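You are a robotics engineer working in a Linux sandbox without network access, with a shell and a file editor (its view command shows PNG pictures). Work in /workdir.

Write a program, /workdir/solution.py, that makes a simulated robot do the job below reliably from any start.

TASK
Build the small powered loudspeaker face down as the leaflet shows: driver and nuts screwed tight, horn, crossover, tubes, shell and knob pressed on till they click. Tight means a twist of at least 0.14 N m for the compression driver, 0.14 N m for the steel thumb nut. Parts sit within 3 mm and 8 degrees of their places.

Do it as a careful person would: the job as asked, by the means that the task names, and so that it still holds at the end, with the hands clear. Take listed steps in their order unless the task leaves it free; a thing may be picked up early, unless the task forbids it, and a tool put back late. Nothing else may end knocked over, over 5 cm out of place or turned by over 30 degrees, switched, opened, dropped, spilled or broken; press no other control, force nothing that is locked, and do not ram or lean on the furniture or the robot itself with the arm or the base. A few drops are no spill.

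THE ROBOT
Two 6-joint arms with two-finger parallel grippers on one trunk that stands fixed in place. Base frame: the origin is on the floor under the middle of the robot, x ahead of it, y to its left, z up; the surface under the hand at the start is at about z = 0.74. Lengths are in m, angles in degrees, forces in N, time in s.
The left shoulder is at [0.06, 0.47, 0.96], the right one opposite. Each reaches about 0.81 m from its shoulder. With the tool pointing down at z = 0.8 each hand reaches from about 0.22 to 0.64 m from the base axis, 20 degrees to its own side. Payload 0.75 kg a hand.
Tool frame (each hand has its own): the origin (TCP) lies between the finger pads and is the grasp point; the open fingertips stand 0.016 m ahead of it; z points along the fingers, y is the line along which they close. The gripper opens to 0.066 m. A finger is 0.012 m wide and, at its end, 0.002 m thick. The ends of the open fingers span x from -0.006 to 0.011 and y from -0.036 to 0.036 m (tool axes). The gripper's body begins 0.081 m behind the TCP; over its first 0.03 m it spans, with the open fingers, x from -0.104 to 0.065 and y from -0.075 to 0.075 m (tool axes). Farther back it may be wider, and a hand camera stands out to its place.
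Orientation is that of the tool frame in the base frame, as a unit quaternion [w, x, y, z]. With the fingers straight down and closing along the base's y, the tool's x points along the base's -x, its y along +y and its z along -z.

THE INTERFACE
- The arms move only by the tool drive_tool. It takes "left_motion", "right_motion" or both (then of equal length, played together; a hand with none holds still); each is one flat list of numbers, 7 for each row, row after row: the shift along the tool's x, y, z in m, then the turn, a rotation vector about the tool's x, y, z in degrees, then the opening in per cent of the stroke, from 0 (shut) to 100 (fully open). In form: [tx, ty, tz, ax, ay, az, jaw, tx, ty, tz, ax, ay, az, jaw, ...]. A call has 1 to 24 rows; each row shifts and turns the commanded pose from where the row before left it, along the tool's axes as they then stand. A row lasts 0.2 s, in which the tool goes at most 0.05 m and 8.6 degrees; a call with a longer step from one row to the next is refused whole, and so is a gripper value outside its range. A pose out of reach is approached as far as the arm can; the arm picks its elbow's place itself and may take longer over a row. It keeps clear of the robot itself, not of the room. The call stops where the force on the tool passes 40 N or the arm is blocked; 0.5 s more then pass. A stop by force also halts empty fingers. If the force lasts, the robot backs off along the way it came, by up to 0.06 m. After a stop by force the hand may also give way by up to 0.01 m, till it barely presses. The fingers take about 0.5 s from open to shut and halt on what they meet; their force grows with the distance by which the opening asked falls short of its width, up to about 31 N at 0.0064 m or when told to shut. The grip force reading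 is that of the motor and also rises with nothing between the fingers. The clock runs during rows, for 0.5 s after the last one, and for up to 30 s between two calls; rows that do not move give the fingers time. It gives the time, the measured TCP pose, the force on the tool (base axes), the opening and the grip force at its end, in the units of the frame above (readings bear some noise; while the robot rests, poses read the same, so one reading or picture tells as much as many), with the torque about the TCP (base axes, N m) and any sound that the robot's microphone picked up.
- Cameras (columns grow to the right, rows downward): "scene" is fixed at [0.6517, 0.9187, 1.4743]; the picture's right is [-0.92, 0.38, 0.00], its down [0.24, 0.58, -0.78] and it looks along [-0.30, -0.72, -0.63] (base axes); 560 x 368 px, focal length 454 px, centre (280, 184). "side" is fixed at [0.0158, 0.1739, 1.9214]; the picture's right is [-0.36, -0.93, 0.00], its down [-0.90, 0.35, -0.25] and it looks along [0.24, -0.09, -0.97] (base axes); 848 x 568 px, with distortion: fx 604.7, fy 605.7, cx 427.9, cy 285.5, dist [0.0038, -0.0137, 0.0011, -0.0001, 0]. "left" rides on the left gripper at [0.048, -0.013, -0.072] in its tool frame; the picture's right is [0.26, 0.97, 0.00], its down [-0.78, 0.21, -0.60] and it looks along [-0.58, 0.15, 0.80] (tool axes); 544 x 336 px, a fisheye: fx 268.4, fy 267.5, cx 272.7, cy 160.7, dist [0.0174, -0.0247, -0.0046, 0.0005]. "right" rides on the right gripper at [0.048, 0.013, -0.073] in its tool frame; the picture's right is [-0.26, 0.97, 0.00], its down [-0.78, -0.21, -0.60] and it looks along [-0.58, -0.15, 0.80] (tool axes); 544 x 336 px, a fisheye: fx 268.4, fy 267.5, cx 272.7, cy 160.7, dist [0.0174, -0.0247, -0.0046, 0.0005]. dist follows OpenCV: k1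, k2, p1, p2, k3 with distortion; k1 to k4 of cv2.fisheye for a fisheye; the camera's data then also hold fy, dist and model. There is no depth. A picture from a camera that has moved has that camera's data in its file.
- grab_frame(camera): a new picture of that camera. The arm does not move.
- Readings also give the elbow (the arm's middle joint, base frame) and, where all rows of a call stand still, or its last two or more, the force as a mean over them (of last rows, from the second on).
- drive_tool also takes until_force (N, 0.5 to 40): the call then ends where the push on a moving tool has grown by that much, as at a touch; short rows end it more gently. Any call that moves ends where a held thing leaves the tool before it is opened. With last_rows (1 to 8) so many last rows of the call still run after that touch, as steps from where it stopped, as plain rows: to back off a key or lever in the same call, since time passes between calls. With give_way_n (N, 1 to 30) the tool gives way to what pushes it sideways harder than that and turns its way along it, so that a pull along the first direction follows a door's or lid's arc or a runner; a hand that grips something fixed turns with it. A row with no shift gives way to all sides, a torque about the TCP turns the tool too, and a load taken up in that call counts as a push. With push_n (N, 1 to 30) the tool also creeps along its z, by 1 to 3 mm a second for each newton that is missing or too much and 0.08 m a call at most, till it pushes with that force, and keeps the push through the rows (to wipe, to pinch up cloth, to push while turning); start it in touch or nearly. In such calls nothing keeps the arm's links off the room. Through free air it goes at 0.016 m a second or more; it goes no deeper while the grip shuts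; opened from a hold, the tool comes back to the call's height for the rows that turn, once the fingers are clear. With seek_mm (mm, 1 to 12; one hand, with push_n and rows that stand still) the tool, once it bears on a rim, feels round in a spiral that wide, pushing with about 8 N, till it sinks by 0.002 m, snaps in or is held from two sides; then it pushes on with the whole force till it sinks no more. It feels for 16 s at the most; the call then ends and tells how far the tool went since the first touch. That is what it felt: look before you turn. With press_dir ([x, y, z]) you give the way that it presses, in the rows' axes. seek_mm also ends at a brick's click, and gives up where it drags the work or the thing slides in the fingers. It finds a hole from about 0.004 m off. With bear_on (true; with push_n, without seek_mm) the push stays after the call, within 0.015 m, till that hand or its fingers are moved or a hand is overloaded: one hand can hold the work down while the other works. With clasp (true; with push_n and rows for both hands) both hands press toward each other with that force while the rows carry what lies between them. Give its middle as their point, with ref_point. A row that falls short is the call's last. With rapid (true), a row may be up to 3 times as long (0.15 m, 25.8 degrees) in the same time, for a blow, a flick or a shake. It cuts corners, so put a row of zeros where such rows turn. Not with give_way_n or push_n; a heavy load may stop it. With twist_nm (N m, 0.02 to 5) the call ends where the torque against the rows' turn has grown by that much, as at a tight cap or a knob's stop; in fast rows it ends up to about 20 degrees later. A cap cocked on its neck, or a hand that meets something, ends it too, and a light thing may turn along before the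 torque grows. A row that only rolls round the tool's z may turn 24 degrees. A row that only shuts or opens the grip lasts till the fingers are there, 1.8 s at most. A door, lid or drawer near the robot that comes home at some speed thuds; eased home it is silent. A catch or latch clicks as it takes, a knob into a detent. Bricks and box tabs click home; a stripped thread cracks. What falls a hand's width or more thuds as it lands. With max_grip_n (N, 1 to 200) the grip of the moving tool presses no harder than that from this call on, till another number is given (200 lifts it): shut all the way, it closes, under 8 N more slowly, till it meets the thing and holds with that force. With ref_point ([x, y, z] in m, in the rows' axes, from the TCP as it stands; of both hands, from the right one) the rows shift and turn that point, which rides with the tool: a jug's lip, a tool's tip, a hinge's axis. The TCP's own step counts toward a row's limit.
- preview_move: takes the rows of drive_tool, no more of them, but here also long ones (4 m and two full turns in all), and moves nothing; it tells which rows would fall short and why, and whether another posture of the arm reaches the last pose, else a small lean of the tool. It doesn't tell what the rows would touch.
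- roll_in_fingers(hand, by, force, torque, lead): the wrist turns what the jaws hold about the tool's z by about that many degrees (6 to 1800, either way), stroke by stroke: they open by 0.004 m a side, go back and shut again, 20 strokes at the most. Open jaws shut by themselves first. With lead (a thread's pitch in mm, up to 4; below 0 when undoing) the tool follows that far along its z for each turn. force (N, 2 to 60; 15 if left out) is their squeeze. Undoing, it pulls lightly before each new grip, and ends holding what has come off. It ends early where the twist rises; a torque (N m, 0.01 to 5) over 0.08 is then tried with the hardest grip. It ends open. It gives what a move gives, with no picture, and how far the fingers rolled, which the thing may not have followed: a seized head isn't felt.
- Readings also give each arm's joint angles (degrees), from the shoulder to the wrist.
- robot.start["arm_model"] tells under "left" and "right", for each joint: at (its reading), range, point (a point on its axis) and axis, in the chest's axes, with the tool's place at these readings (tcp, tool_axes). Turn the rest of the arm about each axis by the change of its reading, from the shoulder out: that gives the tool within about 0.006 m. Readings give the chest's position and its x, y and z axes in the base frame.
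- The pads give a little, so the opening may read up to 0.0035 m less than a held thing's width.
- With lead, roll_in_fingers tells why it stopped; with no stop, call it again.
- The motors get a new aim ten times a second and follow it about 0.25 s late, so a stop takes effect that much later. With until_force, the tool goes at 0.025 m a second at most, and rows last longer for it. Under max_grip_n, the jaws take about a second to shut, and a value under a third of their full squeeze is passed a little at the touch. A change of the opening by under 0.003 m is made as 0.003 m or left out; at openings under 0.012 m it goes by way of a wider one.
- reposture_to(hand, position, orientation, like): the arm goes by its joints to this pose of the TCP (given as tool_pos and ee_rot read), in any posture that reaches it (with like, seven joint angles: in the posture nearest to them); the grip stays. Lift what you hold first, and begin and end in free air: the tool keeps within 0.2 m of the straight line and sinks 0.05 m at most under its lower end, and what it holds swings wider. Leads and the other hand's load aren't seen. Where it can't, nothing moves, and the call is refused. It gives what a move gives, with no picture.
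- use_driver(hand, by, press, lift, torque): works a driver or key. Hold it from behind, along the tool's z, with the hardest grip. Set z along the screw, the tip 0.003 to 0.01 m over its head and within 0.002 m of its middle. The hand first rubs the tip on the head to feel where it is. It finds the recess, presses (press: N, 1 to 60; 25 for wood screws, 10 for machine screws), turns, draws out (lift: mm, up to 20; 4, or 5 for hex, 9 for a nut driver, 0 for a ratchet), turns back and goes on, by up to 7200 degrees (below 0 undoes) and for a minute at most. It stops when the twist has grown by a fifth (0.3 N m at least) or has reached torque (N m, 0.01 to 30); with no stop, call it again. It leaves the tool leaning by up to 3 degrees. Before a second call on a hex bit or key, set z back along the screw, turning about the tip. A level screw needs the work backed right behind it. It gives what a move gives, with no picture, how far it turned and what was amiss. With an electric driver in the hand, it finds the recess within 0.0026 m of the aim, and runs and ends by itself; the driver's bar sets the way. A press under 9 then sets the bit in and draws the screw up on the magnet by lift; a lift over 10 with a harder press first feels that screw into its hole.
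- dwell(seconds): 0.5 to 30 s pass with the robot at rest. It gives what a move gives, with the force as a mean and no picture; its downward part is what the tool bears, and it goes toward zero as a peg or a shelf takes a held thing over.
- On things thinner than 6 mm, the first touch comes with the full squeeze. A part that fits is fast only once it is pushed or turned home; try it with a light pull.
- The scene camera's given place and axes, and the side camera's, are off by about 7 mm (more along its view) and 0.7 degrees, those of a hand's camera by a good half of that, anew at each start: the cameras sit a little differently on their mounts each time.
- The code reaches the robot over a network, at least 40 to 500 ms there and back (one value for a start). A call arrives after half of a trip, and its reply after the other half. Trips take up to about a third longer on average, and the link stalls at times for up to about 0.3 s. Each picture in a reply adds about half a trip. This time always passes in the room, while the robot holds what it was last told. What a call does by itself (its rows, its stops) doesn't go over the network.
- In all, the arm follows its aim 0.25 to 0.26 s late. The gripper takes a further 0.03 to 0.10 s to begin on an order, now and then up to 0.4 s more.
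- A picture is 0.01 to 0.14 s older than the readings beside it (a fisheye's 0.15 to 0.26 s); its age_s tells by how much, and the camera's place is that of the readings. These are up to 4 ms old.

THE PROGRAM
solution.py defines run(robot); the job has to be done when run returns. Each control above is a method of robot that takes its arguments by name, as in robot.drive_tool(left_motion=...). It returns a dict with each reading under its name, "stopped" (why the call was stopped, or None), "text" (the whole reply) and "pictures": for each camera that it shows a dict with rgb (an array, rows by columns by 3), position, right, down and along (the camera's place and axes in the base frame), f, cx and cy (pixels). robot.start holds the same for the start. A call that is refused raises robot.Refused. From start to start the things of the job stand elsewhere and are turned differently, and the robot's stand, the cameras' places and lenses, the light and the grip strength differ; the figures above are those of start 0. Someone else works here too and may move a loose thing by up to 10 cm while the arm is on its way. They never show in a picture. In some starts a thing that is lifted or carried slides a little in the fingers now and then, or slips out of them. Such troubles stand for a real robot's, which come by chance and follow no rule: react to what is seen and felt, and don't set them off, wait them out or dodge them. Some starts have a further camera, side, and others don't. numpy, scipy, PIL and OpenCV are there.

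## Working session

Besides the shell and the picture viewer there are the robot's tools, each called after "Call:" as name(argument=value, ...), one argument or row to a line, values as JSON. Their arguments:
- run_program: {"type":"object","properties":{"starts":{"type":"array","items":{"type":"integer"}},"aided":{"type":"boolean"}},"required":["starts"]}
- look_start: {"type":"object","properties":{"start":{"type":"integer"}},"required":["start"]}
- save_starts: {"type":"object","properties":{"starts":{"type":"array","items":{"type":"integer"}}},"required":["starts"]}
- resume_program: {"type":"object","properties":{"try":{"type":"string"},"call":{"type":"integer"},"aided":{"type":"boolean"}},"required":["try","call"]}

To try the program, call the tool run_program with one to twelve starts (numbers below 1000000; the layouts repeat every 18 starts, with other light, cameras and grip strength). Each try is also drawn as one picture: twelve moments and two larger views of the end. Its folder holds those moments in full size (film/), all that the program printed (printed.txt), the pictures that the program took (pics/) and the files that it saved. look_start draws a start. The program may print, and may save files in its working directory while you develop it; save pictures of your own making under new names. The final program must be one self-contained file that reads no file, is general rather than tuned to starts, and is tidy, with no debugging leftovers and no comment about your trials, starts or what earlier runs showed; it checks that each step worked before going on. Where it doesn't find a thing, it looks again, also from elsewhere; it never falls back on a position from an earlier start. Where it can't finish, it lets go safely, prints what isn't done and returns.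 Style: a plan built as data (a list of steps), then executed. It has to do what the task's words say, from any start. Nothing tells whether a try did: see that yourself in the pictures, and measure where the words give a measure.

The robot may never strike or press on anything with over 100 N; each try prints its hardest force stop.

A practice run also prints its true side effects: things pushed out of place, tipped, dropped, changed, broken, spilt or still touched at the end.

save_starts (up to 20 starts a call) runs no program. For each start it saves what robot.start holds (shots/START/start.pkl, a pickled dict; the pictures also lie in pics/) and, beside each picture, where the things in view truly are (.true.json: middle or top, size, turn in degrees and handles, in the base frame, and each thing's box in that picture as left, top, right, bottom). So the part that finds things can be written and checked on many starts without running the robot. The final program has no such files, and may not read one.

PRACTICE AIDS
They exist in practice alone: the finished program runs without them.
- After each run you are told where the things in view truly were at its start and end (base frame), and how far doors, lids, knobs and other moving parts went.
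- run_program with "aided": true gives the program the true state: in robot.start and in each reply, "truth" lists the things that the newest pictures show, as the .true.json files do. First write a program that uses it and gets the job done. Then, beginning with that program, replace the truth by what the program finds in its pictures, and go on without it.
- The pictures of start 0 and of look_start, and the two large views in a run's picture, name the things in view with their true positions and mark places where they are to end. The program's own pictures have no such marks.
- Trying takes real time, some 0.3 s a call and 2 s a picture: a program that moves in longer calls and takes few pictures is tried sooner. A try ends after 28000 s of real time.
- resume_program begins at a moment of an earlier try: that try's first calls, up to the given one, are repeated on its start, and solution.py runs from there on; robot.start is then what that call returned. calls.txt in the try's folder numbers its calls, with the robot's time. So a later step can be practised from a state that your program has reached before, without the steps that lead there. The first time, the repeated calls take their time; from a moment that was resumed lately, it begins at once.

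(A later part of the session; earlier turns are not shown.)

```bash
cd /workdir && cat src/j_planner.py src/k_plan.py
```

```text
# ---------------------------------------------------------------- planning

ROUND = 24
STEEPEST = 51
STOPOVER = 4.0
TURNING_SPARE = 8 * MM
ON_THE_WAY = (0, 0.3, 0.65, 1)
FINGERTIPS = np.array([3.5, 0, 16]) * MM
HAND_CORNERS = np.array([(-104, 0, -81), (60, 0, -63), (75, 0, -83), (-1.6, 0, 11), (8.5, 0, 11)]) * MM


@dataclass(frozen=True)
class Handling:
    """How a part is held, in kg, mm and degrees: at which points, how far down the fingers, and from where.

    It looks the same after so many turns. With a length its ends look the same, too; keyed, they differ in use.
    """
    mass: float
    width: float
    points: tuple
    depth: float
    turns: int
    azimuths: tuple = (0,)
    tilt: int = 48
    slant: float = 0.0
    length: float = 0.0
    keyed: bool = False

    def opening(self, spare=18 * MM):
        return min(self.width * MM + spare, STROKE)

    @cached_property
    def ends(self):
        return [np.eye(4)] + [pose((0, 0, self.length * MM), about("y", 180))] * (self.length > 0)

    @cached_property
    def grips(self):
        """Tool poses in the part's frame, apart from its symmetries; some are for when it has fallen on its head."""
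        tilts = [(tilt, 0) for tilt in range(-self.tilt, self.tilt + 1, 8)]
        tilts += [(tilt, 7) for tilt in (-156, -132, 132, 156, 180) if self.tilt > 120]
        return np.array([end @ pose((point - lower * UP) * MM, about("z", azimuth) @ about("x", self.slant))
                         @ pose(rotation=about("y", tilt) @ DOWN) @ pose((-2.5 * MM, 0, -self.depth * MM))
                         for end in self.ends[:1 + self.keyed] for point in self.points for azimuth in self.azimuths
                         for tilt, lower in tilts])

    @cached_property
    def symmetries(self):
        return np.array([end @ flat_pose(0, 0, 0, 360 * i / self.turns)
                         for end in self.ends[:2 - self.keyed] for i in range(self.turns)])


HANDLING = {
    "woofer": Handling(0.55, 54, ((0, 0, 45),), 6, 4, tuple(range(0, 90, 15))),
    "nut": Handling(0.03, 21, ((0, 0, 17),), 9, ROUND, tilt=128),
    "crossover": Handling(0.05, 25, ((0, 0, 14),), 9, 2, (45, 60, 75, 90, 105, 120, 135)),
    "horn": Handling(0.06, 30, ((0, 0, 30),), 9, 2, tuple(range(0, 180, 15))),
    "driver": Handling(0.2, 52, ((0, 0, 17),), 8, ROUND, tilt=128),
    "tube": Handling(0.01, 26, ((0, 0, 40),), 9, ROUND, tilt=104, length=55),
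    "shell": Handling(0.4, 45, ((5, 72, 84), (5, -72, 84)), 4, 1, (0, 180)),
    "amplifier": Handling(0.25, 44, ((-18, 0, 26),), 9, 1, (90, 270)),
    "knob": Handling(0.01, 22, ((0, 0, 12),), 10, ROUND, tilt=128),
    "baffle": Handling(0.0, 5, tuple((x, y, 24) for x in (-20, 10) for y in (-86.7, 86.7)), 13.5, 1, (0, 180)),
}
# Holds that only serve to slide a part out of an awkward place.
MAKESHIFT = {
    "tube": Handling(0.0, 54, ((0, 0, 27.5),), 13, ROUND, (0,), 0, 90, 55),
    "nut": Handling(0.0, 22, ((0, 0, 11),), 13, ROUND, (0,), 0, 90),
    "knob": Handling(0.0, 17, ((0, 0, 8.5),), 13, ROUND, (0,), 0, 90),
    "crossover": Handling(0.0, 25, ((0, 0, 18),), 14, 2, (0, 15, 30, 150, 165)),
    "amplifier": Handling(0.0, 46, ((-18, 0, 26),), 9, 1, (68, 79, 101, 112, 248, 259, 281, 292)),
    "shell": Handling(0.0, 12, ((171.5, 0, 62),), 9, 1, (90, 270)),
}


@dataclass
class Leg:
    """One carry: twin is a symmetry of the thing, in whose frame the tool takes it at grip and brings it to goal."""
    arm: Arm
    thing: Thing
    handling: Handling
    twin: np.ndarray
    grip: np.ndarray
    goal: np.ndarray
    cost: float
    last: bool = True


def makeshifts(thing):
    return [MAKESHIFT[thing.kind]] if thing.kind in MAKESHIFT else []


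def cheapest(legs):
    return min(legs, key=lambda leg: leg.cost, default=None)


def stands(place):
    return abs(place[2, 2]) > 0.7


def level(place):
    """A round thing's pose, turned about its axis so that y is level if it lies."""
    return place if stands(place) else place @ flat_pose(0, 0, 0, np.degrees(np.arctan2(place[2, 1], place[2, 0])))


def resting(shape, tilt):
    """The pose of a shape that is tipped by so many degrees and set on the origin."""
    corners = shape.corners @ about("y", tilt).T
    return pose((-(corners[:, 0].min() + corners[:, 0].max()) / 2, 0, -corners[:, 2].min()), about("y", tilt))


def upright_grip(thing, yaw):
    point = apply(thing.pose(), np.array(thing.handling.points[0]) * MM)
    return backed(pose(point, about("z", yaw) @ DOWN), (thing.handling.depth - 2) * MM)


def outline_of(thing):
    """Points round the thing as it is seen from above when it rests, in its own frame."""
    if thing.handling.turns == ROUND or not stands(thing.pose()):
        return thing.shape.corners
    hull = np.pad(cv2.convexHull(thing.shape.corners[:, :2].astype(np.float32))[:, 0], ((0, 0), (0, 1)))
    return np.vstack([along_line(a, b, 0.015)[:, :3] for a, b in zip(hull, np.roll(hull, 1, 0))] + [hull])


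def slid(place, shifts):
    """A pose after each of some shifts in x, y and degrees about its own upright."""
    places = np.tile(place, (len(shifts), 1, 1))
    places[:, :3, :3] = Rotation.from_euler("z", shifts[:, 2:], degrees=True).as_matrix() @ place[:3, :3]
    places[:, :2, 3] += shifts[:, :2]
    return places


def gap_to(thing, places, points):
    """Least level distance of some points from an oblong thing at each of the places."""
    local = (points[:, :2] - places[:, None, :2, 3]) @ places[:, :2, :2]
    return np.linalg.norm(np.maximum(np.abs(local) - thing.shape.corners[:, :2].max(0), 0), axis=-1).min(1)


def grid_of(*ranges):
    return np.array(list(itertools.product(*ranges)), float)


def stopovers(first, lay, pick, last, price, may_stay):
    """The cheapest chain of places that leads from the first grips to the last, with its cost.

    For each place and grip, lay and pick are the costs of setting the thing down there and of taking it again.
    """
    onward = last
    for _ in range(4):
        later = (pick + onward).min(1) + price
        onward = np.minimum(last, (lay + later[:, None]).min(0))
    total = (first + lay).min(1) + np.minimum(later, price + 60 if may_stay else np.inf)
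    stops = [np.argmin(total)]
    for _ in range(3):
        grip = np.argmin(pick[stops[-1]] + onward)
        if onward[grip] < last[grip]:
            stops.append(np.argmin(lay[:, grip] + later))
    return total.min(), stops


class Planner:
    """Chooses arms, grips and places on the table."""

    def __init__(self, arms, room):
        self.arms, self.room, self.chance = arms, room, np.random.default_rng(0)

    @staticmethod
    def strain(arm, tools, rise=0.0, load=0.0):
        """Cost of working at tool poses, with room to go up from them; with a rise, of joining parts there."""
        upward, cost = tools[..., 2, :3], np.full(tools.shape[:-2], np.inf)
        able = (upward[..., 2] < -np.cos(np.radians(STEEPEST))) & (np.abs(upward[..., 1]) < 0.25)
        able &= (upward @ HAND_CORNERS.T).min(-1) + tools[..., 2, 3] > TABLE + 6 * MM
        tools, upward = tools[able], upward[able]
        cost[able] = np.max([arm.kinematics.strain(lifted(tools, up), load) for up in (0, rise + 0.015)], 0)
        cost[able] += 25 * np.abs(upward[:, 1]) + 4 * (rise > 0) * upward[:, 0] ** 2
        return cost

    def holds(self, arm, handling, places, rise=0.0):
        """Least cost of each grip on a part at each of the places, whatever is around."""
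        twins = np.array_split(places[:, None, None] @ handling.symmetries[:, None], len(places) // 100 + 1)
        return np.vstack([self.strain(arm, some @ handling.grips, rise, handling.mass).min(1) for some in twins])

    def choices(self, arm, handling, place, relief, wanted=True, rise=0.0):
        """For each wanted grip, the least cost of it on a part at a place, and the symmetric place that gives it."""
        places = place @ handling.symmetries
        tools = places[:, None] @ handling.grips
        cost = np.where(wanted, self.strain(arm, tools, rise, handling.mass), np.inf)
        able, cloud = np.isfinite(cost), hand_cloud(arm, handling.opening())
        cost[able] += np.max([relief.crowding(backed(tools[able], back), cloud) for back in (0, 0.02, 0.05)], 0)
        cost[able] += self.chance.uniform(0, 0.2, able.sum())
        return cost.min(0), places[cost.argmin(0)]

    def takes(self, thing, handling, relief):
        """For each arm the cost of each grip on the thing where it is, and the symmetry that goes with it."""
        own, result = Relief([(t.shape, t.pose()) for t in self.room.things if thing in (t, t.root())]), {}
        here = level(thing.pose()) if handling.turns == ROUND else thing.pose()
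        for arm in self.arms:
            cost, places = self.choices(arm, handling, here, relief)
            cloud = hand_cloud(arm, handling.opening())
            cost[own.clearance(places @ handling.grips, cloud, 2 * MM) < 0.4 * MM] = np.inf
            result[arm] = cost, inverse(thing.pose()) @ places
        return result

    def legs(self, thing, handling, takes, goal, relief, rise=0.0):
        """The best carry to a goal for each arm that has one."""
        for arm, (cost, twins) in takes.items():
            more, places = self.choices(arm, handling, goal, relief, np.isfinite(cost), rise)
            i = np.argmin(cost + more)
            if np.isfinite(more[i]):
                yield Leg(arm, thing, handling, twins[i], handling.grips[i], places[i], cost[i] + more[i])

    def spots(self, thing, relief):
        """Some poses in which the thing may rest on the table, with a cost for being cramped or far."""
        handling, free, upward = thing.handling, self.room.free(relief), thing.pose()[2, 2]
        grid = grid_of(np.arange(0.22, 0.7, 0.015), np.arange(-0.63, 0.64, 0.015))
        grid = grid[free[cells_of(grid)] > 0.03]
        rests = [flat_pose(0, 0, 0, yaw) for yaw in np.arange(0, 360 / handling.turns, 15)]
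        if handling.turns == ROUND and (upward < 0.7 or handling.length):
            rests = 4 * rests + [flat_pose(0, 0, 0, yaw) @ resting(thing.shape, 90) for yaw in range(0, 360, 20)]
            rests += 4 * [resting(thing.shape, 180)] if upward < -0.7 else []
        pairs = self.chance.permutation(len(grid) * len(rests))[:12000]
        places, outline = np.array(rests)[pairs % len(rests)], outline_of(thing)
        places[:, :3, 3] += np.c_[grid[pairs // len(rests)], np.full(len(pairs), TABLE)]
        room = free[cells_of(apply_all(places, np.vstack([outline, outline / 2])))].min(1)
        places, room = places[room > 0.015][:900], room[room > 0.015][:900]
        far = np.linalg.norm(places[:, :2, 3] - thing.pose()[:2, 3], axis=1)
        return places, (np.maximum(0.04 - room, 0) / 0.015) ** 2 + 2 * far

    def route(self, thing, goal, rise, ghosts=()):
        """The first carry on the best way to a goal, which may lead over places on the table.

        With ghosts the thing is only put aside for now, where it can be taken when these bodies have come.
        """
        handling, relief, aside = thing.handling, self.room.relief(thing), bool(ghosts)
        takes = self.takes(thing, handling, relief)
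        direct = None if aside else cheapest(self.legs(thing, handling, takes, goal, relief, rise))
        limit = direct.cost - 1 if direct else np.inf
        if limit < 6 + 4 * (handling.length > 0):
            return direct
        then = self.room.relief(thing, ghosts) if aside else relief
        places, price = self.spots(thing, then)
        if not len(places):
            return direct

        def among(things, place, up=0.0):
            return np.hstack([self.choices(arm, handling, place, things, rise=up)[0] for arm in self.arms])

        def in_the_open(some, up=0.0):
            return np.hstack([self.holds(arm, handling, some, up) for arm in self.arms])

        first = np.hstack([takes[arm][0] for arm in self.arms])
        last = in_the_open(goal[None], rise)[0] if aside else among(relief, goal, rise)
        lay, unchecked = in_the_open(places), np.ones(len(places), bool)
        pick = lay.copy()
        for doubt in (*np.arange(0.5, 12, 0.1), np.inf):
            cost, stops = stopovers(first, lay, pick, last, price + STOPOVER + np.where(unchecked, doubt, 0), aside)
            if cost >= limit:
                break
            if not unchecked[stops].any():
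                return replace(cheapest(self.legs(thing, handling, takes, places[stops[0]], relief)), last=False)
            for i in [i for i in stops if unchecked[i]]:
                lay[i], unchecked[i] = among(relief, places[i]), False
                pick[i] = among(then, places[i]) if aside else lay[i]
        return direct

    def slide(self, thing):
        """A short way over the table, by a makeshift hold, to where the thing can be taken properly."""
        relief, outline = self.room.relief(thing), outline_of(thing)
        handlings = [replace(thing.handling, mass=0, depth=13), *makeshifts(thing)]
        takes, free = [self.takes(thing, handling, relief) for handling in handlings], self.room.free(relief)
        shifts = grid_of(*[np.arange(-0.09, 0.091, 0.015)] * 2, (-40, -20, 0, 20, 40))
        room = [free[cells_of(apply_all(slid(thing.pose(), share * shifts), outline))].min(1) for share in ON_THE_WAY]
        places = slid(thing.pose(), shifts)
        cost = np.min([self.holds(arm, thing.handling, places).min(1) for arm in self.arms], 0)
        cost += 15 * np.hypot(*shifts[:, :2].T) + np.maximum(0.05 - room[-1], 0) / 0.01
        cost[(np.min(room, 0) < np.minimum(room[0], 0.012)) | (np.hypot(*shifts[:, :2].T) < 0.02)] = np.inf
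        for i in np.argsort(cost)[:min(80, np.isfinite(cost).sum())]:
            if min(self.choices(arm, thing.handling, level(places[i]), relief)[0].min() for arm in self.arms) < 8:
                legs = [self.slide_to(thing, *way, places[i], relief) for way in zip(handlings, takes)]
                if any(legs):
                    return cheapest(filter(None, legs))
        return None

    def slide_to(self, thing, handling, takes, goal, relief):
        """The best way to slide a thing to a goal without turning it over."""
        legs = []
        for arm, (cost, twins) in takes.items():
            tools, able = goal @ twins @ handling.grips, np.isfinite(cost)
            cost = cost + self.strain(arm, tools)
            cost[able] += relief.crowding(tools[able], hand_cloud(arm, handling.opening()))
            i = np.argmin(cost)
            if np.isfinite(cost[i]):
                legs.append(Leg(arm, thing, handling, twins[i], handling.grips[i], goal @ twins[i], cost[i]))
        return cheapest(legs)

    def tow(self, baffle, goal):
        """The best way to slide the baffle to a goal, by its rim or by a stout part on it."""
        legs, relief = [], self.room.relief(baffle)
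        for thing in [t for t in self.room.things if t is baffle or t.root() is baffle and t.handling.mass > 0.2]:
            for handling in (replace(thing.handling, mass=0), *makeshifts(thing)):
                local = inverse(baffle.pose()) @ thing.pose()
                leg = self.slide_to(thing, handling, self.takes(thing, handling, self.room.relief(thing)), goal @ local,
                                    relief)
                if leg:
                    legs.append(replace(leg, thing=baffle, twin=np.eye(4), grip=local @ leg.twin @ leg.grip, goal=goal))
        return cheapest(legs)

    def set_down(self, arm):
        """The best place on the table for what the arm holds."""
        thing, relief = arm.held, self.room.relief(arm.held)
        places, price = self.spots(thing, relief)
        places = (places[:, None] @ thing.handling.symmetries).reshape(-1, 4, 4)
        tools = places @ inverse(thing.local())
        cost = self.strain(arm, tools, 0, arm.load) + price.repeat(len(thing.handling.symmetries))
        best = np.argsort(cost)[:200]
        cost = cost[best] + relief.crowding(tools[best], hand_cloud(arm, thing.handling.opening()))
        if not np.isfinite(cost).any():
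            raise Trouble(f"there is no place to set the {thing.kind} down")
        return places[best[np.argmin(cost)]]

    def share_out(self, steps, baffle, ghosts=()):
        """For each step the loose thing that suits it, if there is one, and the cost of bringing it in one carry."""
        result = {}
        for kind in dict.fromkeys(step.kind for step in steps):
            loose = [thing for thing in self.room.things if thing.kind == kind and not thing.parent]
            wanted = [step for step in steps if step.kind == kind][:len(loose)]
            cost = np.zeros((len(wanted), len(loose)))
            for j, thing in enumerate(loose):
                takes = self.takes(thing, thing.handling, self.room.relief(thing, ghosts))
                for i, step in enumerate(wanted):
                    site = (baffle @ step.nominal())[None]
                    cost[i, j] = min(20, *((takes[arm][0] + self.holds(arm, thing.handling, site, step.rise * MM)).min()
                                           for arm in self.arms))
            result.update({wanted[i]: (loose[j], cost[i, j]) for i, j in zip(*linear_sum_assignment(cost))})
        return result

    def upright(self, points):
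        """Least cost of a tool that points straight down at each point, with room above it."""
        tools = np.tile(pose(rotation=DOWN), (len(points), 1, 1))
        tools[:, :3, 3] = points + 0.02 * UP
        stretch = np.min([arm.kinematics.stretch(tools) for arm in self.arms], 0)
        return np.where(stretch < REACH - 4 * MM, (np.maximum(stretch - 0.565, 0) / 0.015) ** 2, np.inf)

    def effort(self, places, steps, cramped):
        """How awkward the steps are with the baffle at each of some places.

        Heavy things, and one that is cramped, are to come in one carry.
        """
        cost = np.zeros(len(places))
        for step in sorted(steps, key=lambda step: not step.thread):
            able, handling = np.flatnonzero(np.isfinite(cost)), HANDLING[step.kind]
            sites = places[able] @ step.nominal()
            if step.thread:
                cost[able] += 0.6 * self.upright(sites[:, :3, 3] + 0.025 * UP)
            for thing in [t for t in self.room.things if t.kind == step.kind]:
                if handling.mass > 0.1 and not step.thread or thing is cramped and step is steps[0]:
                    arm = min(self.arms, key=lambda a: norm(a.kinematics.shoulder - thing.pose()[:3, 3]))
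                    cost[able] += 0.6 * self.holds(arm, handling, sites, step.rise * MM).min(1)
        return cost

    def station(self, baffle, steps, stuck, cramped=None):
        """The best place for the baffle from which the steps can be done, and the things in its way.

        It stays off the things that are stuck, and well off one that is cramped.
        """
        here, outline = baffle.pose(), outline_of(baffle)
        shifts = grid_of(np.arange(-0.264, 0.1, 0.012), np.arange(-0.195, 0.2, 0.015), np.arange(-40, 41, 10))
        places = slid(here, shifts)
        inside = cv2.distanceTransform(self.room.top.astype(np.uint8), cv2.DIST_L2, 5) * CELL
        core = inside[cells_of(apply_all(places, outline * (0.85, 0.72, 0)))].min(1)
        beside = self.room.ground[cells_of(apply_all(places, outline * (1.2, 1.25, 0)))].max(1)
        able = (core > 0) & (beside < TABLE + MM)
        cost = 8 * np.hypot(*shifts[:, :2].T) + np.abs(shifts[:, 2]) / 30 + np.maximum(0.035 - core, 0) / 0.012
        cost[able] += self.effort(places[able], steps, cramped)
        able &= np.isfinite(cost)
        shifts, places, cost, blocked = shifts[able], places[able], cost[able], {}
        for thing in [t for t in self.room.things if t.root() is not baffle and able.any()]:
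            points = apply(thing.pose(), outline_of(thing))
            gaps = [gap_to(baffle, slid(here, share * shifts), points) for share in ON_THE_WAY]
            blocked[thing] = np.min(gaps[1:], 0) < np.minimum(0.012, gaps[0] - 3 * MM)
            size = thing.shape.size
            cost += (thing is cramped) * np.maximum(0.08 - gaps[-1], 0) / 0.004
            cost += np.where(blocked[thing], np.inf if thing in stuck else 0.5 + 20 * size,
                             np.maximum(0.3 * size - 0.05 - gaps[-1], 0) / 0.015)
        if np.isfinite(cost).any():
            best = np.argmin(cost)
            return places[best], [thing for thing in blocked if blocked[thing][best]]
        if len(steps) == 1:
            raise Trouble("there is no place for the baffle within reach")
        return self.station(baffle, steps[:-1], stuck, cramped)

    def viewpoint(self, arm, point, distance, unlike=()):
        """A tool pose from which the camera sees a point from about this distance, and not along the given lines."""
        seat = arm.camera_seat()
        sight = seat[:3, :3] @ unit((0, -0.27, 1))
        turns = [about("z", azimuth) @ about("y", tilt) @ DOWN
                 for azimuth in range(0, 360, 15) for tilt in range(-40, 41, 10)]
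        tools = np.array([pose(point - r @ (seat[:3, 3] + distance * sight), r) for r in turns])
        lines = tools[:, :3, :3] @ sight
        cost = arm.kinematics.strain(tools) + 8 * (lines[:, 2] + 1) + 3 * (tools[:, 0, 0] + 1)
        cost += np.degrees(np.abs(arm.kinematics.solve(tools) - arm.q)).max(1) / 60
        for line in unlike:
            cost += 6 * np.exp(-np.square(np.linalg.norm(lines - line, axis=1) / 0.4))
        able = np.flatnonzero(np.isfinite(cost))
        cost[able[self.room.relief().clearance(tools[able], hand_cloud(arm, STROKE), 20 * MM) < 0.02]] = np.inf
        return tools[np.argmin(cost)], cost.min()

    def stroke(self, thing):
        """The arm that can roll furthest round an upright thing, the yaw at which it begins, and how far it gets."""
        relief, best = self.room.relief(but=thing), (None, 0.0, 0.0)
        yaws = np.arange(0, 360, 10.0)
        tools = np.array([upright_grip(thing, yaw) for yaw in yaws])
        for arm in self.arms:
            order = np.argsort(arm.kinematics.solve(tools)[:, 5])
            free = np.isfinite(arm.kinematics.strain(lifted(tools, 0.012)))
            free &= np.isfinite(relief.crowding(tools, hand_cloud(arm, thing.handling.opening(TURNING_SPARE))))
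            for is_free, run in itertools.groupby(order, key=lambda i: free[i]):
                run = list(run)
                span = 10.0 * (len(run) - 1) - arm.kinematics.stretch(tools[0])
                if is_free and span > best[2]:
                    best = arm, yaws[run[0]], span
        return best

    def poke(self, arm, point, rim):
        """The best pose of the shut fingers with their tips on a circle round a point, and its cost."""
        tools = np.array([pose(point, about("z", azimuth)) @ pose((side * rim, 0, 0), about("y", tilt) @ DOWN)
                          @ pose(-FINGERTIPS)
                          for azimuth, tilt, side in grid_of(range(0, 360, 15), range(-24, 25, 8), SIDES)])
        cost = self.strain(arm, tools, 0.01)
        cost += self.room.relief().crowding(lifted(tools, 0.022), hand_cloud(arm, 0.0))
        return tools[np.argmin(cost)], cost.min()
# ---------------------------------------------------------------- the plan

@dataclass(frozen=True)
class Thread:
    """A screwed joint: the twist asked for in N m, its length in mm and about how many turns that takes."""
    twist: float
    length: float
    turns: float


@dataclass(frozen=True)
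class Click:
    """A pressed joint: it is pushed in the grip if that can do it, else with the fingertips round these points."""
    points: tuple
    rim: float = 0.0
    in_grip: bool = True


@dataclass(frozen=True)
class Step:
    """A part goes to a site on another part, in mm; it first meets that part when it is rise above the site."""
    name: str
    kind: str
    base: str
    site: tuple
    rise: float
    thread: Thread = None
    click: Click = None

    def local(self):
        return pose(np.array(self.site) * MM)

    def nominal(self):
        """The site in the baffle's frame."""
        below = [step for step in PLAN if step.kind == self.base]
        return below[0].nominal() @ self.local() if below else self.local()


NUT_THREAD = Thread(twist=0.14, length=5.3, turns=6.2)
TUBE_CLICK = Click(((0, 0, 55),), rim=12)
PLAN = [
    Step("woofer", "woofer", "baffle", (-68, 0, 20), 18),
    Step("first woofer nut", "nut", "baffle", (-118, -50, 24), 14, NUT_THREAD),
    Step("second woofer nut", "nut", "baffle", (-18, 50, 24), 14, NUT_THREAD),
    Step("crossover", "crossover", "baffle", (24, 0, 25.2), 8.3, click=Click(((0, 0, 20),))),
    Step("horn", "horn", "baffle", (88, 0, 20), 7, click=Click(((0, 0, 45),), rim=10)),
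    Step("compression driver", "driver", "horn", (0, 0, 36), 9, Thread(twist=0.14, length=4, turns=3)),
    Step("first port tube", "tube", "baffle", (100, 64, 20), 7, click=TUBE_CLICK),
    Step("second port tube", "tube", "baffle", (100, -64, 20), 7, click=TUBE_CLICK),
    Step("rear shell", "shell", "baffle", (0, 0, 20), 8, click=Click(((-72, 20, 93), (72, -20, 93)), in_grip=False)),
    Step("amplifier plate", "amplifier", "shell", (0, 0, 82), 17),
    Step("first plate nut", "nut", "shell", (-77, 0, 97), 13, NUT_THREAD),
    Step("second plate nut", "nut", "shell", (77, 0, 97), 13, NUT_THREAD),
    Step("volume knob", "knob", "amplifier", (36.3, 26.3, 16.3), 9.5, click=Click(((0, 0, 17),))),
]
```

```bash
cd /workdir && cat src/c_parts.py src/h_eyes.py src/i_room.py src/ia_survey.py
```

```text
# ---------------------------------------------------------------- parts

SIDES = (-1, 1)


def rail(back, foot, crest, length, top):
    """A ridge on the baffle along y; its upright face is at x = back."""
    return np.array([(back + i * width, j * length / 2, z) for width, z in ((foot, 20), (crest, top))
                     for i, j in ((0, -1), (1, -1), (1, 1), (0, 1))])


def baffle_shape():
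    shape = Shape().box("black", 0, 0, 290, 190, 0, 6.5).box("wood", 0, 0, 290, 190, 6.5, 20)
    shape.spot("black", -68, 0, 52, 20).box("black", 88, 0, 45.8, 65.8, 20, 20.1, edges=BOX_EDGES[4:8])
    for quarter in range(4):
        rim, seat = ((rail(134.6, 4.7, 0.8, 140, 27.9), rail(34.4, -3.6, -2, 60, 26.8)),
                     (rail(84.6, 4.7, 0.8, 240, 27.9), rail(44.4, -3.6, -2, 44, 26.8)))[quarter % 2]
        spin = about("z", 90 * quarter).T
        shape.hull("wood", rim @ spin).hull("black", seat @ spin + (88, 0, 0))
    for k in SIDES:
        shape.cone("steel", -68 + k * 50, k * 50, 1.9, 20, 38).cone("white", -68 + k * 50, -k * 50, 1.9, 20, 32)
        shape.cone("white", 24, k * 47, 5, 20, 25.2).cone("white", 24, k * 47, 1.7, 25.2, 33.5)
        shape.cone("black", 100, k * 64, 10.2, 20, 26.6)
    return shape


def woofer_shape():
    shape = Shape().box("plate", 0, 0, 120, 120, 0, 4.2).cone("black", 0, 0, 50.9, 4.2, 32, 20)
    shape.cone("brass", 0, 0, 25, 32, 35.8).cone("black", 0, 0, 27, 35.8, 51.8).cone("brass", 0, 0, 25, 51.8, 55.8)
    strut = np.array([(r + d, y, z) for r, z in ((55.2, 4.2), (24.2, 35.6))
                      for d, y in ((-3, -6), (0, -6), (0, 6), (-3, 6))])
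    for quarter in range(4):
        shape.hull("plate", strut @ about("z", 90 * quarter).T, [(1, 5), (2, 6), (1, 2)])
        shape.spot("steel", *(about("z", 90 * quarter) @ (50, 50, 0))[:2], 3.2, 4.2)
    return shape


def amplifier_shape():
    shape = Shape().box("plate", 0, 0, 176, 120, 11, 15).box("blue", -18, 0, 44, 80, 15, 33)
    shape.box("black", 0, 0, 110, 80, 0, 11, edges=())
    shape.cone("steel", 36.3, 26.3, 3, 15, 25.7).spot("steel", 36.3, 26.3, 5.9, 15).spot("black", 36.5, -28, 12.4, 15)
    for k in SIDES:
        shape.spot("steel", k * 77, 0, 3.2, 15)
    return shape


def horn_shape():
    shape = Shape().box("grey", 0, 0, 60, 80, 0, 3).box("grey", 0, 0, 52, 72, 3, 21.8, (22, 22))
    shape.cone("black", 0, 0, 15, 21.8, 36).cone("brass", 0, 0, 12.4, 36, 43.3)
    return shape.cone("brass", 0, 0, 12.4, 43.3, 44.9, 8.9).spot("black", 0, 0, 8.8, 45)


def crossover_shape():
    shape = Shape().box("green", 0, 0, 30, 110, 0, 1.7).cone("copper", 0, 0, 11.6, 1.7, 19)
    shape.cone("green", 0, 0, 13.1, 19, 20)
    for k in SIDES:
        shape.box("yellow", 0, k * 27.2, 21.6, 10.8, 1.7, 13.4).spot("steel", 0, k * 47, 2.3, 1.7)
    return shape


def shell_shape():
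    shape = Shape().box("orange", 171.5, 0, 9, 104, 51, 68)
    for k in SIDES:
        shape.box("shell", k * 105, 0, 80, 190, 88.5, 93).box("shell", 0, k * 72.5, 130, 45, 88.5, 93)
        shape.box("shell", 0, k * 92.5, 290, 5, 0, 88.5).box("shell", k * 142.5, 0, 5, 180, 0, 88.5)
        shape.cone("steel", k * 77, 0, 1.7, 93, 110).box("orange", 156, k * 46.5, 22, 11, 51, 68)
    return shape


SHAPES = {
    "baffle": baffle_shape(), "woofer": woofer_shape(), "amplifier": amplifier_shape(), "horn": horn_shape(),
    "crossover": crossover_shape(), "shell": shell_shape(),
    "driver": Shape().cone("steel", 0, 0, 24.4, 0, 11.6).cone("grey", 0, 0, 26, 11.6, 22.8).cone(
        "steel", 0, 0, 24.7, 22.8, 28),
    "nut": Shape().cone("steel", 0, 0, 7.5, 0, 12).cone("steel", 0, 0, 10.5, 12, 22).spot("bore", 0, 0, 2.6, 22),
    "knob": Shape().cone("yellow", 0, 0, 11, 0, 17),
    "tube": Shape().cone("red", 0, 0, 13.3, 0, 55).spot("black", 0, 0, 10.9, 0).spot("black", 0, 0, 10.7, 55),
}
FINGER_TIP = [(-19.6, 5, -35), (18.5, 5, -35), (18.5, 24.1, -35), (-19.6, 24.1, -35),
              (-1.6, 0.1, 16), (8.5, 0.1, 16), (8.5, 1.7, 16), (-1.6, 1.7, 16)]
FINGER_ROOT = [(-32, 8, -66), (30, 8, -66), (30, 40, -66), (-32, 40, -66), *FINGER_TIP[:4]]
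FINGER = Shape().hull("finger", FINGER_TIP, BOX_EDGES[4:]).hull("finger", FINGER_ROOT, [])
MIRROR = np.diag([1.0, -1.0, 1.0, 1.0])
# ---------------------------------------------------------------- looking

POOR_MATCH, GOOD_MATCH = 0.33, 0.5
CREEP_IN_HAND, CREEP_ON_TABLE = ((0.5, 0.1, 0.5), (0.2, 0.8, 0.2)), ((0.1, 0.1, 0), (0, 0, 0.05))


class HandPicture(Picture):
    """A picture of a hand camera, with the arm's reading and the edges that things should show in it."""

    def __init__(self, arm, reply):
        super().__init__(reply["pictures"][arm.hand])
        self.arm, self.reading, self.fingers, self.seen = arm, arm.reply, [], {}

    @property
    def fresh(self):
        return self.reading is self.arm.reply

    def shows(self, thing, alone=False):
        """Share of the edges of a thing and of the parts on it that are there; -1 if too few are in view."""
        edges = [e for t, e in self.seen.items() if thing is (t if alone else t.root())]
        weight = sum(e.weight.sum() for e in edges)
        return sum(e.support() * e.weight.sum() for e in edges) / weight if weight > 8 else -1.0


class Eyes:
    """Takes pictures with the hand cameras and fits the belief to them."""

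    def __init__(self, robot, belief, things):
        self.robot, self.belief, self.things = robot, belief, things

    def snap(self, arm, reply=None):
        """The hand camera's picture in a reply, or a new one."""
        arm.picture = HandPicture(arm, reply or self.robot.grab_frame(camera=arm.hand))
        return arm.picture

    @staticmethod
    def fingers(arm, values=None):
        tool = inverse(arm.camera_seat(values))
        apart = pose((0, arm.opening / 2, 0))
        return [(FINGER, tool @ apart), (FINGER, tool @ MIRROR @ apart)]

    def in_view(self, arm, picture):
        camera = inverse(arm.camera())
        return [thing for thing in self.things
                if picture.sees(picture.project(apply(camera @ thing.pose(), thing.shape.corners))).any()]

    def fitter(self, arm, picture, group, others=(), looser=np.zeros(6)):
        """A fit of a group of things, or of the fingers if it is empty, and the values that it works on."""
        slot = np.unique([*arm.seat, *(i for thing in group for i in (*thing.slots(), *arm.slots()))])
        cov = self.belief.cov[np.ix_(slot, slot)]
        if group:
            own = np.searchsorted(slot, group[0].root().slot)
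            cov[own, own] += looser ** 2
        camera = inverse(arm.camera())
        hiding = [(t.shape, camera @ t.pose()) for t in others] + (self.fingers(arm) if group else [])

        def scene_of(step):
            values = self.belief.mean.copy()
            values[slot] += step
            view = inverse(arm.camera(values))
            bodies = [(t.shape, view @ t.pose(values)) for t in group] or self.fingers(arm, values)
            return [(picture, bodies, hiding, "table")]

        return slot, Fit(scene_of, cov)

    def find_seat(self, arm, picture):
        """Finds from the fingers how the camera sits on the hand."""
        slot, fit = self.fitter(arm, picture, [])
        results = []
        for offset in np.vstack([np.zeros(3), 4 * MM * np.eye(3), -4 * MM * np.eye(3)]):
            fit.x = np.linalg.solve(fit.root, np.r_[offset, 0, 0, 0])
            results.append((fit.refine((20, 10, 4, 2)).support(), fit.values, fit.cov))
        self.belief.revise(slot, *max(results, key=lambda result: result[0])[1:])

    def match(self, arm, picture, group, others, insist):
        """Fits a rigid group of things; if told to insist, also further off than they were thought to be."""
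        slot, fit = self.fitter(arm, picture, group, others)
        if not fit.settle():
            return {}
        if insist and fit.support() < GOOD_MATCH and fit.weight() > 15:
            root = group[0].root()
            looser = spread_of(4, 8) if root.parent else spread_of((9, 9, 0), (0, 0, 5))
            _, wider = self.fitter(arm, picture, group, others, looser)
            if wider.settle() and wider.support() > max(POOR_MATCH, fit.support()) + 0.1:
                self.belief.loosen(root.slot, looser)
                fit = wider
        if fit.support() > POOR_MATCH:
            self.belief.revise(slot, fit.values, fit.cov)
        return {thing: edges for thing, edges in zip(group, fit.edges) if edges.weight.sum() > 5}

    def absorb(self, arm, picture):
        """Fits the belief to a picture."""
        things, eye, groups, seen = self.in_view(arm, picture), arm.camera()[:3, 3], {}, {}
        for thing in things:
            groups.setdefault(thing.root(), []).append(thing)
        distance = {root: np.linalg.norm(apply(root.pose(), root.shape.corners) - eye, axis=1).min() for root in groups}
        size = {root: root.shape.size / distance[root] for root in groups}
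        for rank, root in enumerate(sorted(groups, key=lambda root: (root is not arm.held, -size[root]))):
            if rank < 2 or distance[root] < 0.3 or rank < 6 and distance[root] < 0.45:
                root.loosen(*(CREEP_IN_HAND if root is arm.held else CREEP_ON_TABLE))
                others = [thing for thing in things if thing.root() is not root]
                seen.update(self.match(arm, picture, groups[root], others, distance[root] < 0.25))
        picture.pose, picture.fingers, picture.seen = arm.camera(), self.fingers(arm), seen
        return picture

    def look(self, arm):
        return self.absorb(arm, self.snap(arm))

    def review(self, pictures):
        """Fits the belief to earlier pictures."""
        for picture in pictures:
            now = picture.arm.reply
            picture.arm.note(picture.reading)
            self.absorb(picture.arm, picture)
            picture.arm.note(now)
# ---------------------------------------------------------------- room

CELL = 2 * MM
CORNER, CELLS = np.array([-0.1, -0.9]), (560, 900)
STAND_FRONT, STAND_TOP, TALL = 0.18, 0.833, 0.99
HAND_BODY = Shape().box("finger", -19.5, 0, 169, 150, -140, -81).cone("finger", 0, 0, 45, -240, -140)
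HAND_CAMERA = Shape().box("finger", 0, 0, 30, 30, -30, 1)


def cells_of(points):
    index = np.rint((points[..., :2] - CORNER) / CELL).astype(int)
    return np.clip(index[..., 0], 0, CELLS[0] - 1), np.clip(index[..., 1], 0, CELLS[1] - 1)


def disc(radius):
    return cv2.getStructuringElement(cv2.MORPH_ELLIPSE, (2 * round(radius / CELL) + 1,) * 2)


def hand_cloud(arm, opening):
    """Points on the hand in the tool frame."""
    finger = FINGER.skin(4 * MM) + (0, opening / 2, 0)
    body = HAND_BODY.skin(10 * MM)
    body = body[(body[:, 2] > -0.082) | (np.hypot(body[:, 0], body[:, 1]) > 0.04)]
    return np.vstack([finger, finger * (1, -1, 1), body, apply(arm.mount, HAND_CAMERA.skin(6 * MM))])


class Relief:
    """Heights of things over the table, seen from above."""

    def __init__(self, bodies, ground=None):
        self.heights = np.full(CELLS, TABLE, np.float32) if ground is None else ground.copy()
        for shape, place in bodies:
            points = apply(place, shape.skin(1.9 * MM))
            np.maximum.at(self.heights, cells_of(points), points[:, 2].astype(np.float32))
        self.grown = {}

    def clearance(self, places, cloud, margin):
        """Least height of a cloud of points, at each of the places, over all within the margin beside it."""
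        if margin not in self.grown:
            self.grown[margin] = cv2.dilate(self.heights, disc(margin))
        places = np.reshape(places, (-1, 4, 4))
        result = np.zeros(len(places))
        for first in range(0, len(places), 64):
            points = apply_all(places[first:first + 64], cloud)
            result[first:first + 64] = (points[..., 2] - self.grown[margin][cells_of(points)]).min(1)
        return result

    def crowding(self, places, cloud):
        """A cost for coming near things; infinite for touching them."""
        places = np.reshape(places, (-1, 4, 4))
        cost, near = np.zeros(len(places)), np.arange(len(places))
        for margin, price in ((12 * MM, 1.0), (8 * MM, 3.0), (4 * MM, np.inf)):
            near = near[self.clearance(places[near], cloud, margin) < 2.5 * MM]
            cost[near] = price
        return cost


class Room:
    """Where the table top is, and how high all is that is no part of the job."""

    def __init__(self, things):
        self.things = things
        self.top, self.ground = np.zeros(CELLS, bool), np.full(CELLS, TALL, np.float32)

    def furnish(self, top, heights):
        self.top, self.ground = top, heights.astype(np.float32)
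        self.ground[:round((STAND_FRONT - CORNER[0]) / CELL)] = STAND_TOP

    def open_top(self):
        """The table top, well off all that is tall."""
        return self.top & (cv2.dilate(self.ground, disc(0.04)) < TALL - MM)

    def relief(self, but=None, ghosts=()):
        """The relief without one thing, and with bodies that are yet to come."""
        return Relief([*((t.shape, t.pose()) for t in self.things if but not in (t, t.root())), *ghosts], self.ground)

    def free(self, relief):
        """Distance of each cell from all that is not bare table."""
        bare = self.top & (cv2.dilate(relief.heights, disc(CELL)) < TABLE + MM)
        return cv2.distanceTransform(bare.astype(np.uint8), cv2.DIST_L2, 5) * CELL
# ---------------------------------------------------------------- finding things

# Log of red and of blue over green, less those of the table, and their spreads.
HUES = {
    "table": (0, 0, 0.04, 0.04), "neutral": (0.16, 0.14, 0.06, 0.06), "wood": (0.37, -0.21, 0.07, 0.07),
    "yellow": (0.27, -0.6, 0.1, 0.22), "red": (1.0, 0, 0.28, 0.1), "orange": (0.68, -0.39, 0.13, 0.15),
    "blue": (-0.32, 0.65, 0.17, 0.17), "green": (-0.38, -0.25, 0.18, 0.1),
}
LOOKS = [*HUES, "dark", "drab", "as expected", "not drab"]
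ALIKE = {"brass": "yellow", "copper": "yellow", "black": "dark", "shell": "drab", "finger": "dark"}
LOOK_OF = np.array([LOOKS.index(ALIKE.get(m, m if m in HUES else "neutral")) for m in MATERIALS])
DRAB, EXPECTED, NOT_DRAB = range(len(LOOKS) - 3, len(LOOKS))
PLOT, LAYER, BORDER, FAR_ABOVE = 4 * MM, 6 * MM, 56, 20.0
PLOTS = np.stack(np.meshgrid(np.arange(0.16, 0.9, PLOT), np.arange(-0.72, 0.72, PLOT), indexing="ij"), -1)


def looks_of(picture):
    """How far each square of four pixels has each look, and whether it tells anything."""
    rgb, usable = (cv2.resize(image, None, fx=0.5, fy=0.5, interpolation=cv2.INTER_AREA)
                   for image in (picture.smooth, picture.usable))
    logs = np.log(rgb + 8)
    hue, light, burnt = logs[..., ::2] - logs[..., 1:2], logs.max(-1), rgb.max(-1) > 250
    greenish = (np.abs(hue + (0.19, 0.15)) < (0.12, 0.11)).all(-1) & (light > np.percentile(light, 90) - 0.7)
    clean = greenish & ~burnt
    hue = hue - (np.median(hue[clean], 0) if clean.sum() > 120 else (-0.18, -0.15))
    mat = (greenish | burnt).astype(np.float32) + 1e-4
    level = cv2.blur(cv2.blur(light * mat, (31, 31)), (31, 31)) / cv2.blur(cv2.blur(mat, (31, 31)), (31, 31))
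    odds = np.stack([(1 + (np.square((hue[..., 0] - r) / dr) + np.square((hue[..., 1] - b) / db)) / 4) ** -3
                     / np.sqrt(dr * db) for r, b, dr, db in HUES.values()], -1)
    dark = 1 / (1 + np.exp(np.minimum((light - level + 0.65) / 0.12, 20)))
    odds[..., 0] *= 1 - dark
    odds /= odds.sum(-1, keepdims=True)
    looks = np.dstack([odds, dark, np.maximum(odds[..., 1], dark)]).astype(np.float32)
    return looks, ~(burnt & (level > np.log(245))) & (usable > 0)


def template(bodies):
    """Groups of points on the top of bodies and round them, each with its look and its weight."""
    span = int(max(np.abs(apply(place, shape.corners)[:, :2]).max() for shape, place in bodies) / PLOT) + 4
    flat = (np.indices((2 * span + 1,) * 2).reshape(2, -1).T - span) * PLOT
    rays = unit(np.c_[flat, np.full(len(flat), -FAR_ABOVE)])
    depth, material, _ = cast_all([(shape, lifted(place, -FAR_ABOVE)) for shape, place in bodies], rays)
    inside = np.isfinite(depth)
    top = np.where(inside, FAR_ABOVE + depth * rays[:, 2], -1).astype(np.float32)
    beside = cv2.dilate(top.reshape(2 * span + 1, -1), np.ones((5, 5))).ravel()
    chance, groups, ring = np.random.default_rng(0), [], ~inside & (beside > -1)

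    def add(look, chosen, heights, count, weight):
        groups.append((look, chance.permutation(np.c_[flat, heights][chosen])[:count], weight))

    for look in np.unique(LOOK_OF[material[inside]]):
        chosen = inside & (LOOK_OF[material] == look)
        if chosen.sum() > max(5, 0.015 * inside.sum()):
            add(look, chosen, top, 100 if look == DRAB else 40, 1.0)
    if top.max() > 0.08:
        add(NOT_DRAB, ring, beside, 100, 1.0)
        return groups
    for quarter in range(4):
        chosen = ring & (flat @ about("z", 90 * quarter)[:2, :2] >= 0).all(1)
        add(EXPECTED, chosen, 0 * beside, 15, 0.11)
        add(EXPECTED, chosen, beside, 15, 0.11)
    return groups


def placed(bodies, place):
    return [(shape, place @ own) for shape, own in bodies]


class Survey:
    """Pictures from known places, laid over each other on level planes above the table."""

    def __init__(self, pictures, things):
        self.pictures, self.things, self.layers, self.evidence = pictures, things, {}, []
        for picture in pictures:
            looks, telling = looks_of(picture)
            rows, columns = np.indices(telling.shape) * 2 + 0.5
            rays = picture.rays(np.stack([columns, rows], -1).reshape(-1, 2))
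            material = cast_all(self.known(picture), rays)[1].reshape(rows.shape)
            telling &= cv2.dilate((material == MATERIALS.index("finger")).astype(np.uint8), np.ones((5, 5))) == 0
            expected = np.take_along_axis(looks, LOOK_OF[material][..., None], -1)
            evidence = np.dstack([looks * (1 - expected * (material > 0)[..., None]), expected, np.ones_like(expected)])
            self.evidence.append((evidence * telling[..., None]).astype(np.float32))

    def known(self, picture):
        return picture.fingers + placed([(thing.shape, thing.pose()) for thing in self.things], inverse(picture.pose))

    def layer(self, number):
        """The share of each look at each plot, so many layers over the table."""
        if number not in self.layers:
            total = np.zeros((*PLOTS.shape[:2], len(LOOKS)), np.float32)
            points = np.dstack([PLOTS, np.full(PLOTS.shape[:2], TABLE + number * LAYER)])
            for picture, evidence in zip(self.pictures, self.evidence):
                seen = apply(inverse(picture.pose), points)
                weight = (0.35 ** 2 / np.square(seen).sum(-1, keepdims=True)) ** 1.5
                pixels = picture.project(seen).astype(np.float32) / 2 - 0.25
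                total += cv2.remap(evidence, pixels, None, cv2.INTER_LINEAR) * weight
            shares = (total + 0.1 * 0.02) / (total[..., -1:] + 0.02)
            shares[..., DRAB] **= 4
            shares[..., NOT_DRAB] = 1 - shares[..., DRAB]
            self.layers[number] = np.pad(shares.transpose(2, 0, 1), ((0, 0), (BORDER, BORDER), (BORDER, BORDER)))
        return self.layers[number]

    def scores(self, groups, place):
        """How well a template fits, at each plot, when it is turned and raised by a pose."""
        product = np.ones(PLOTS.shape[:2], np.float32)
        for look, points, weight in groups:
            offsets = np.rint(apply(place, points) / (PLOT, PLOT, LAYER)).astype(int)
            share = sum(self.layer(k)[look, BORDER + i:, BORDER + j:][:len(product), :product.shape[1]]
                        for i, j, k in offsets) / len(offsets)
            product *= (0.1 + 0.9 * share) ** weight
        return product ** (1 / sum(group[2] for group in groups))

    def guesses(self, bodies, rest, floor=0.0, allowed=True):
        """The likeliest poses of bodies with their scores, best first; a rest is a pose with its distinct yaws."""
        (place, yaws), groups = rest, template(placed(bodies, rest[0]))
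        scores = np.array([self.scores(groups, flat_pose(0, 0, floor, yaw)) for yaw in yaws])
        best = (scores.max(0) * allowed).astype(np.float32)
        peaks = map(tuple, np.argwhere((best >= cv2.dilate(best, np.ones((7, 7)))) & (best > 0.3)))
        return [(float(best[i, j]), flat_pose(*PLOTS[i, j], TABLE + floor, yaws[scores[:, i, j].argmax()]) @ place)
                for i, j in sorted(peaks, key=lambda peak: -best[peak])[:8]]

    def score(self, bodies, place):
        i, j = np.maximum(np.rint((place[:2, 3] - PLOTS[0, 0]) / PLOT).astype(int), 1)
        groups = template(placed(bodies, pose((0, 0, place[2, 3] - TABLE), place[:3, :3])))
        return float(self.scores(groups, np.eye(4))[i - 1:i + 2, j - 1:j + 2].max(initial=0))

    def confirm(self, bodies, place):
        """Fits bodies to the pictures that show most of them; gives the share of their edges shown, and their pose."""
        pivot, views, steps, supports = pose(place[:3, 3]), [], [], []
        doubt = 3 + 15 * bodies[0][0].size

        def moved(step):
            return pivot @ nudge(step) @ inverse(pivot) @ place

        for picture in self.pictures:
            others = self.known(picture)
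            edges = [Edges(picture, *body, others, 8) for body in placed(bodies, inverse(picture.pose) @ place)]
            views.append((sum(e.weight.sum() for e in edges), picture, others))
        views.sort(key=lambda view: -view[0])
        for weight, picture, others in views[:4]:
            fit = Fit(lambda step: [(picture, placed(bodies, inverse(picture.pose) @ moved(step)), others, "table")],
                      np.diag(spread_of((doubt, doubt, 1.5), (1, 1, 5)) ** 2), 3.0)
            if weight > 0.4 * views[0][0] and fit.settle():
                steps.append(fit.values * (1, 1, 0, 0, 0, 1))
                supports.append(fit.support())
        if not steps:
            return 0.0, place
        return float(np.mean(sorted(supports)[-3:])), moved(np.average(steps, 0, np.square(supports) + 1e-6))

    def chart(self, room):
        """Marks the table top in the room, and as tall all that is on it and is no part of the job."""
        plots = ((np.dstack(np.indices(CELLS)) * CELL + CORNER - PLOTS[0, 0]) / PLOT + BORDER)[..., ::-1]
        table, expected = (cv2.remap(self.layer(0)[look], plots.astype(np.float32), None, cv2.INTER_LINEAR)
                           for look in (0, EXPECTED))
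        table = cv2.morphologyEx((table > 0.6).astype(np.uint8), cv2.MORPH_OPEN, disc(0.02))
        top = cv2.fillConvexPoly(np.zeros_like(table), cv2.convexHull(cv2.findNonZero(table)), 1)
        parts = np.zeros_like(table)
        for thing in self.things:
            cells = np.stack(cells_of(apply(thing.pose(), thing.shape.corners))[::-1], 1)
            cv2.fillConvexPoly(parts, cv2.convexHull(cells.astype(np.int32)), 1)
        strange = np.maximum.accumulate(top, 0) & (expected < 0.4) & (cv2.dilate(parts, disc(0.02)) == 0)
        strange = cv2.morphologyEx(strange.astype(np.uint8), cv2.MORPH_OPEN, disc(0.02)) > 0
        room.furnish((top > 0) & ~strange, np.where(strange, TALL, TABLE))
```

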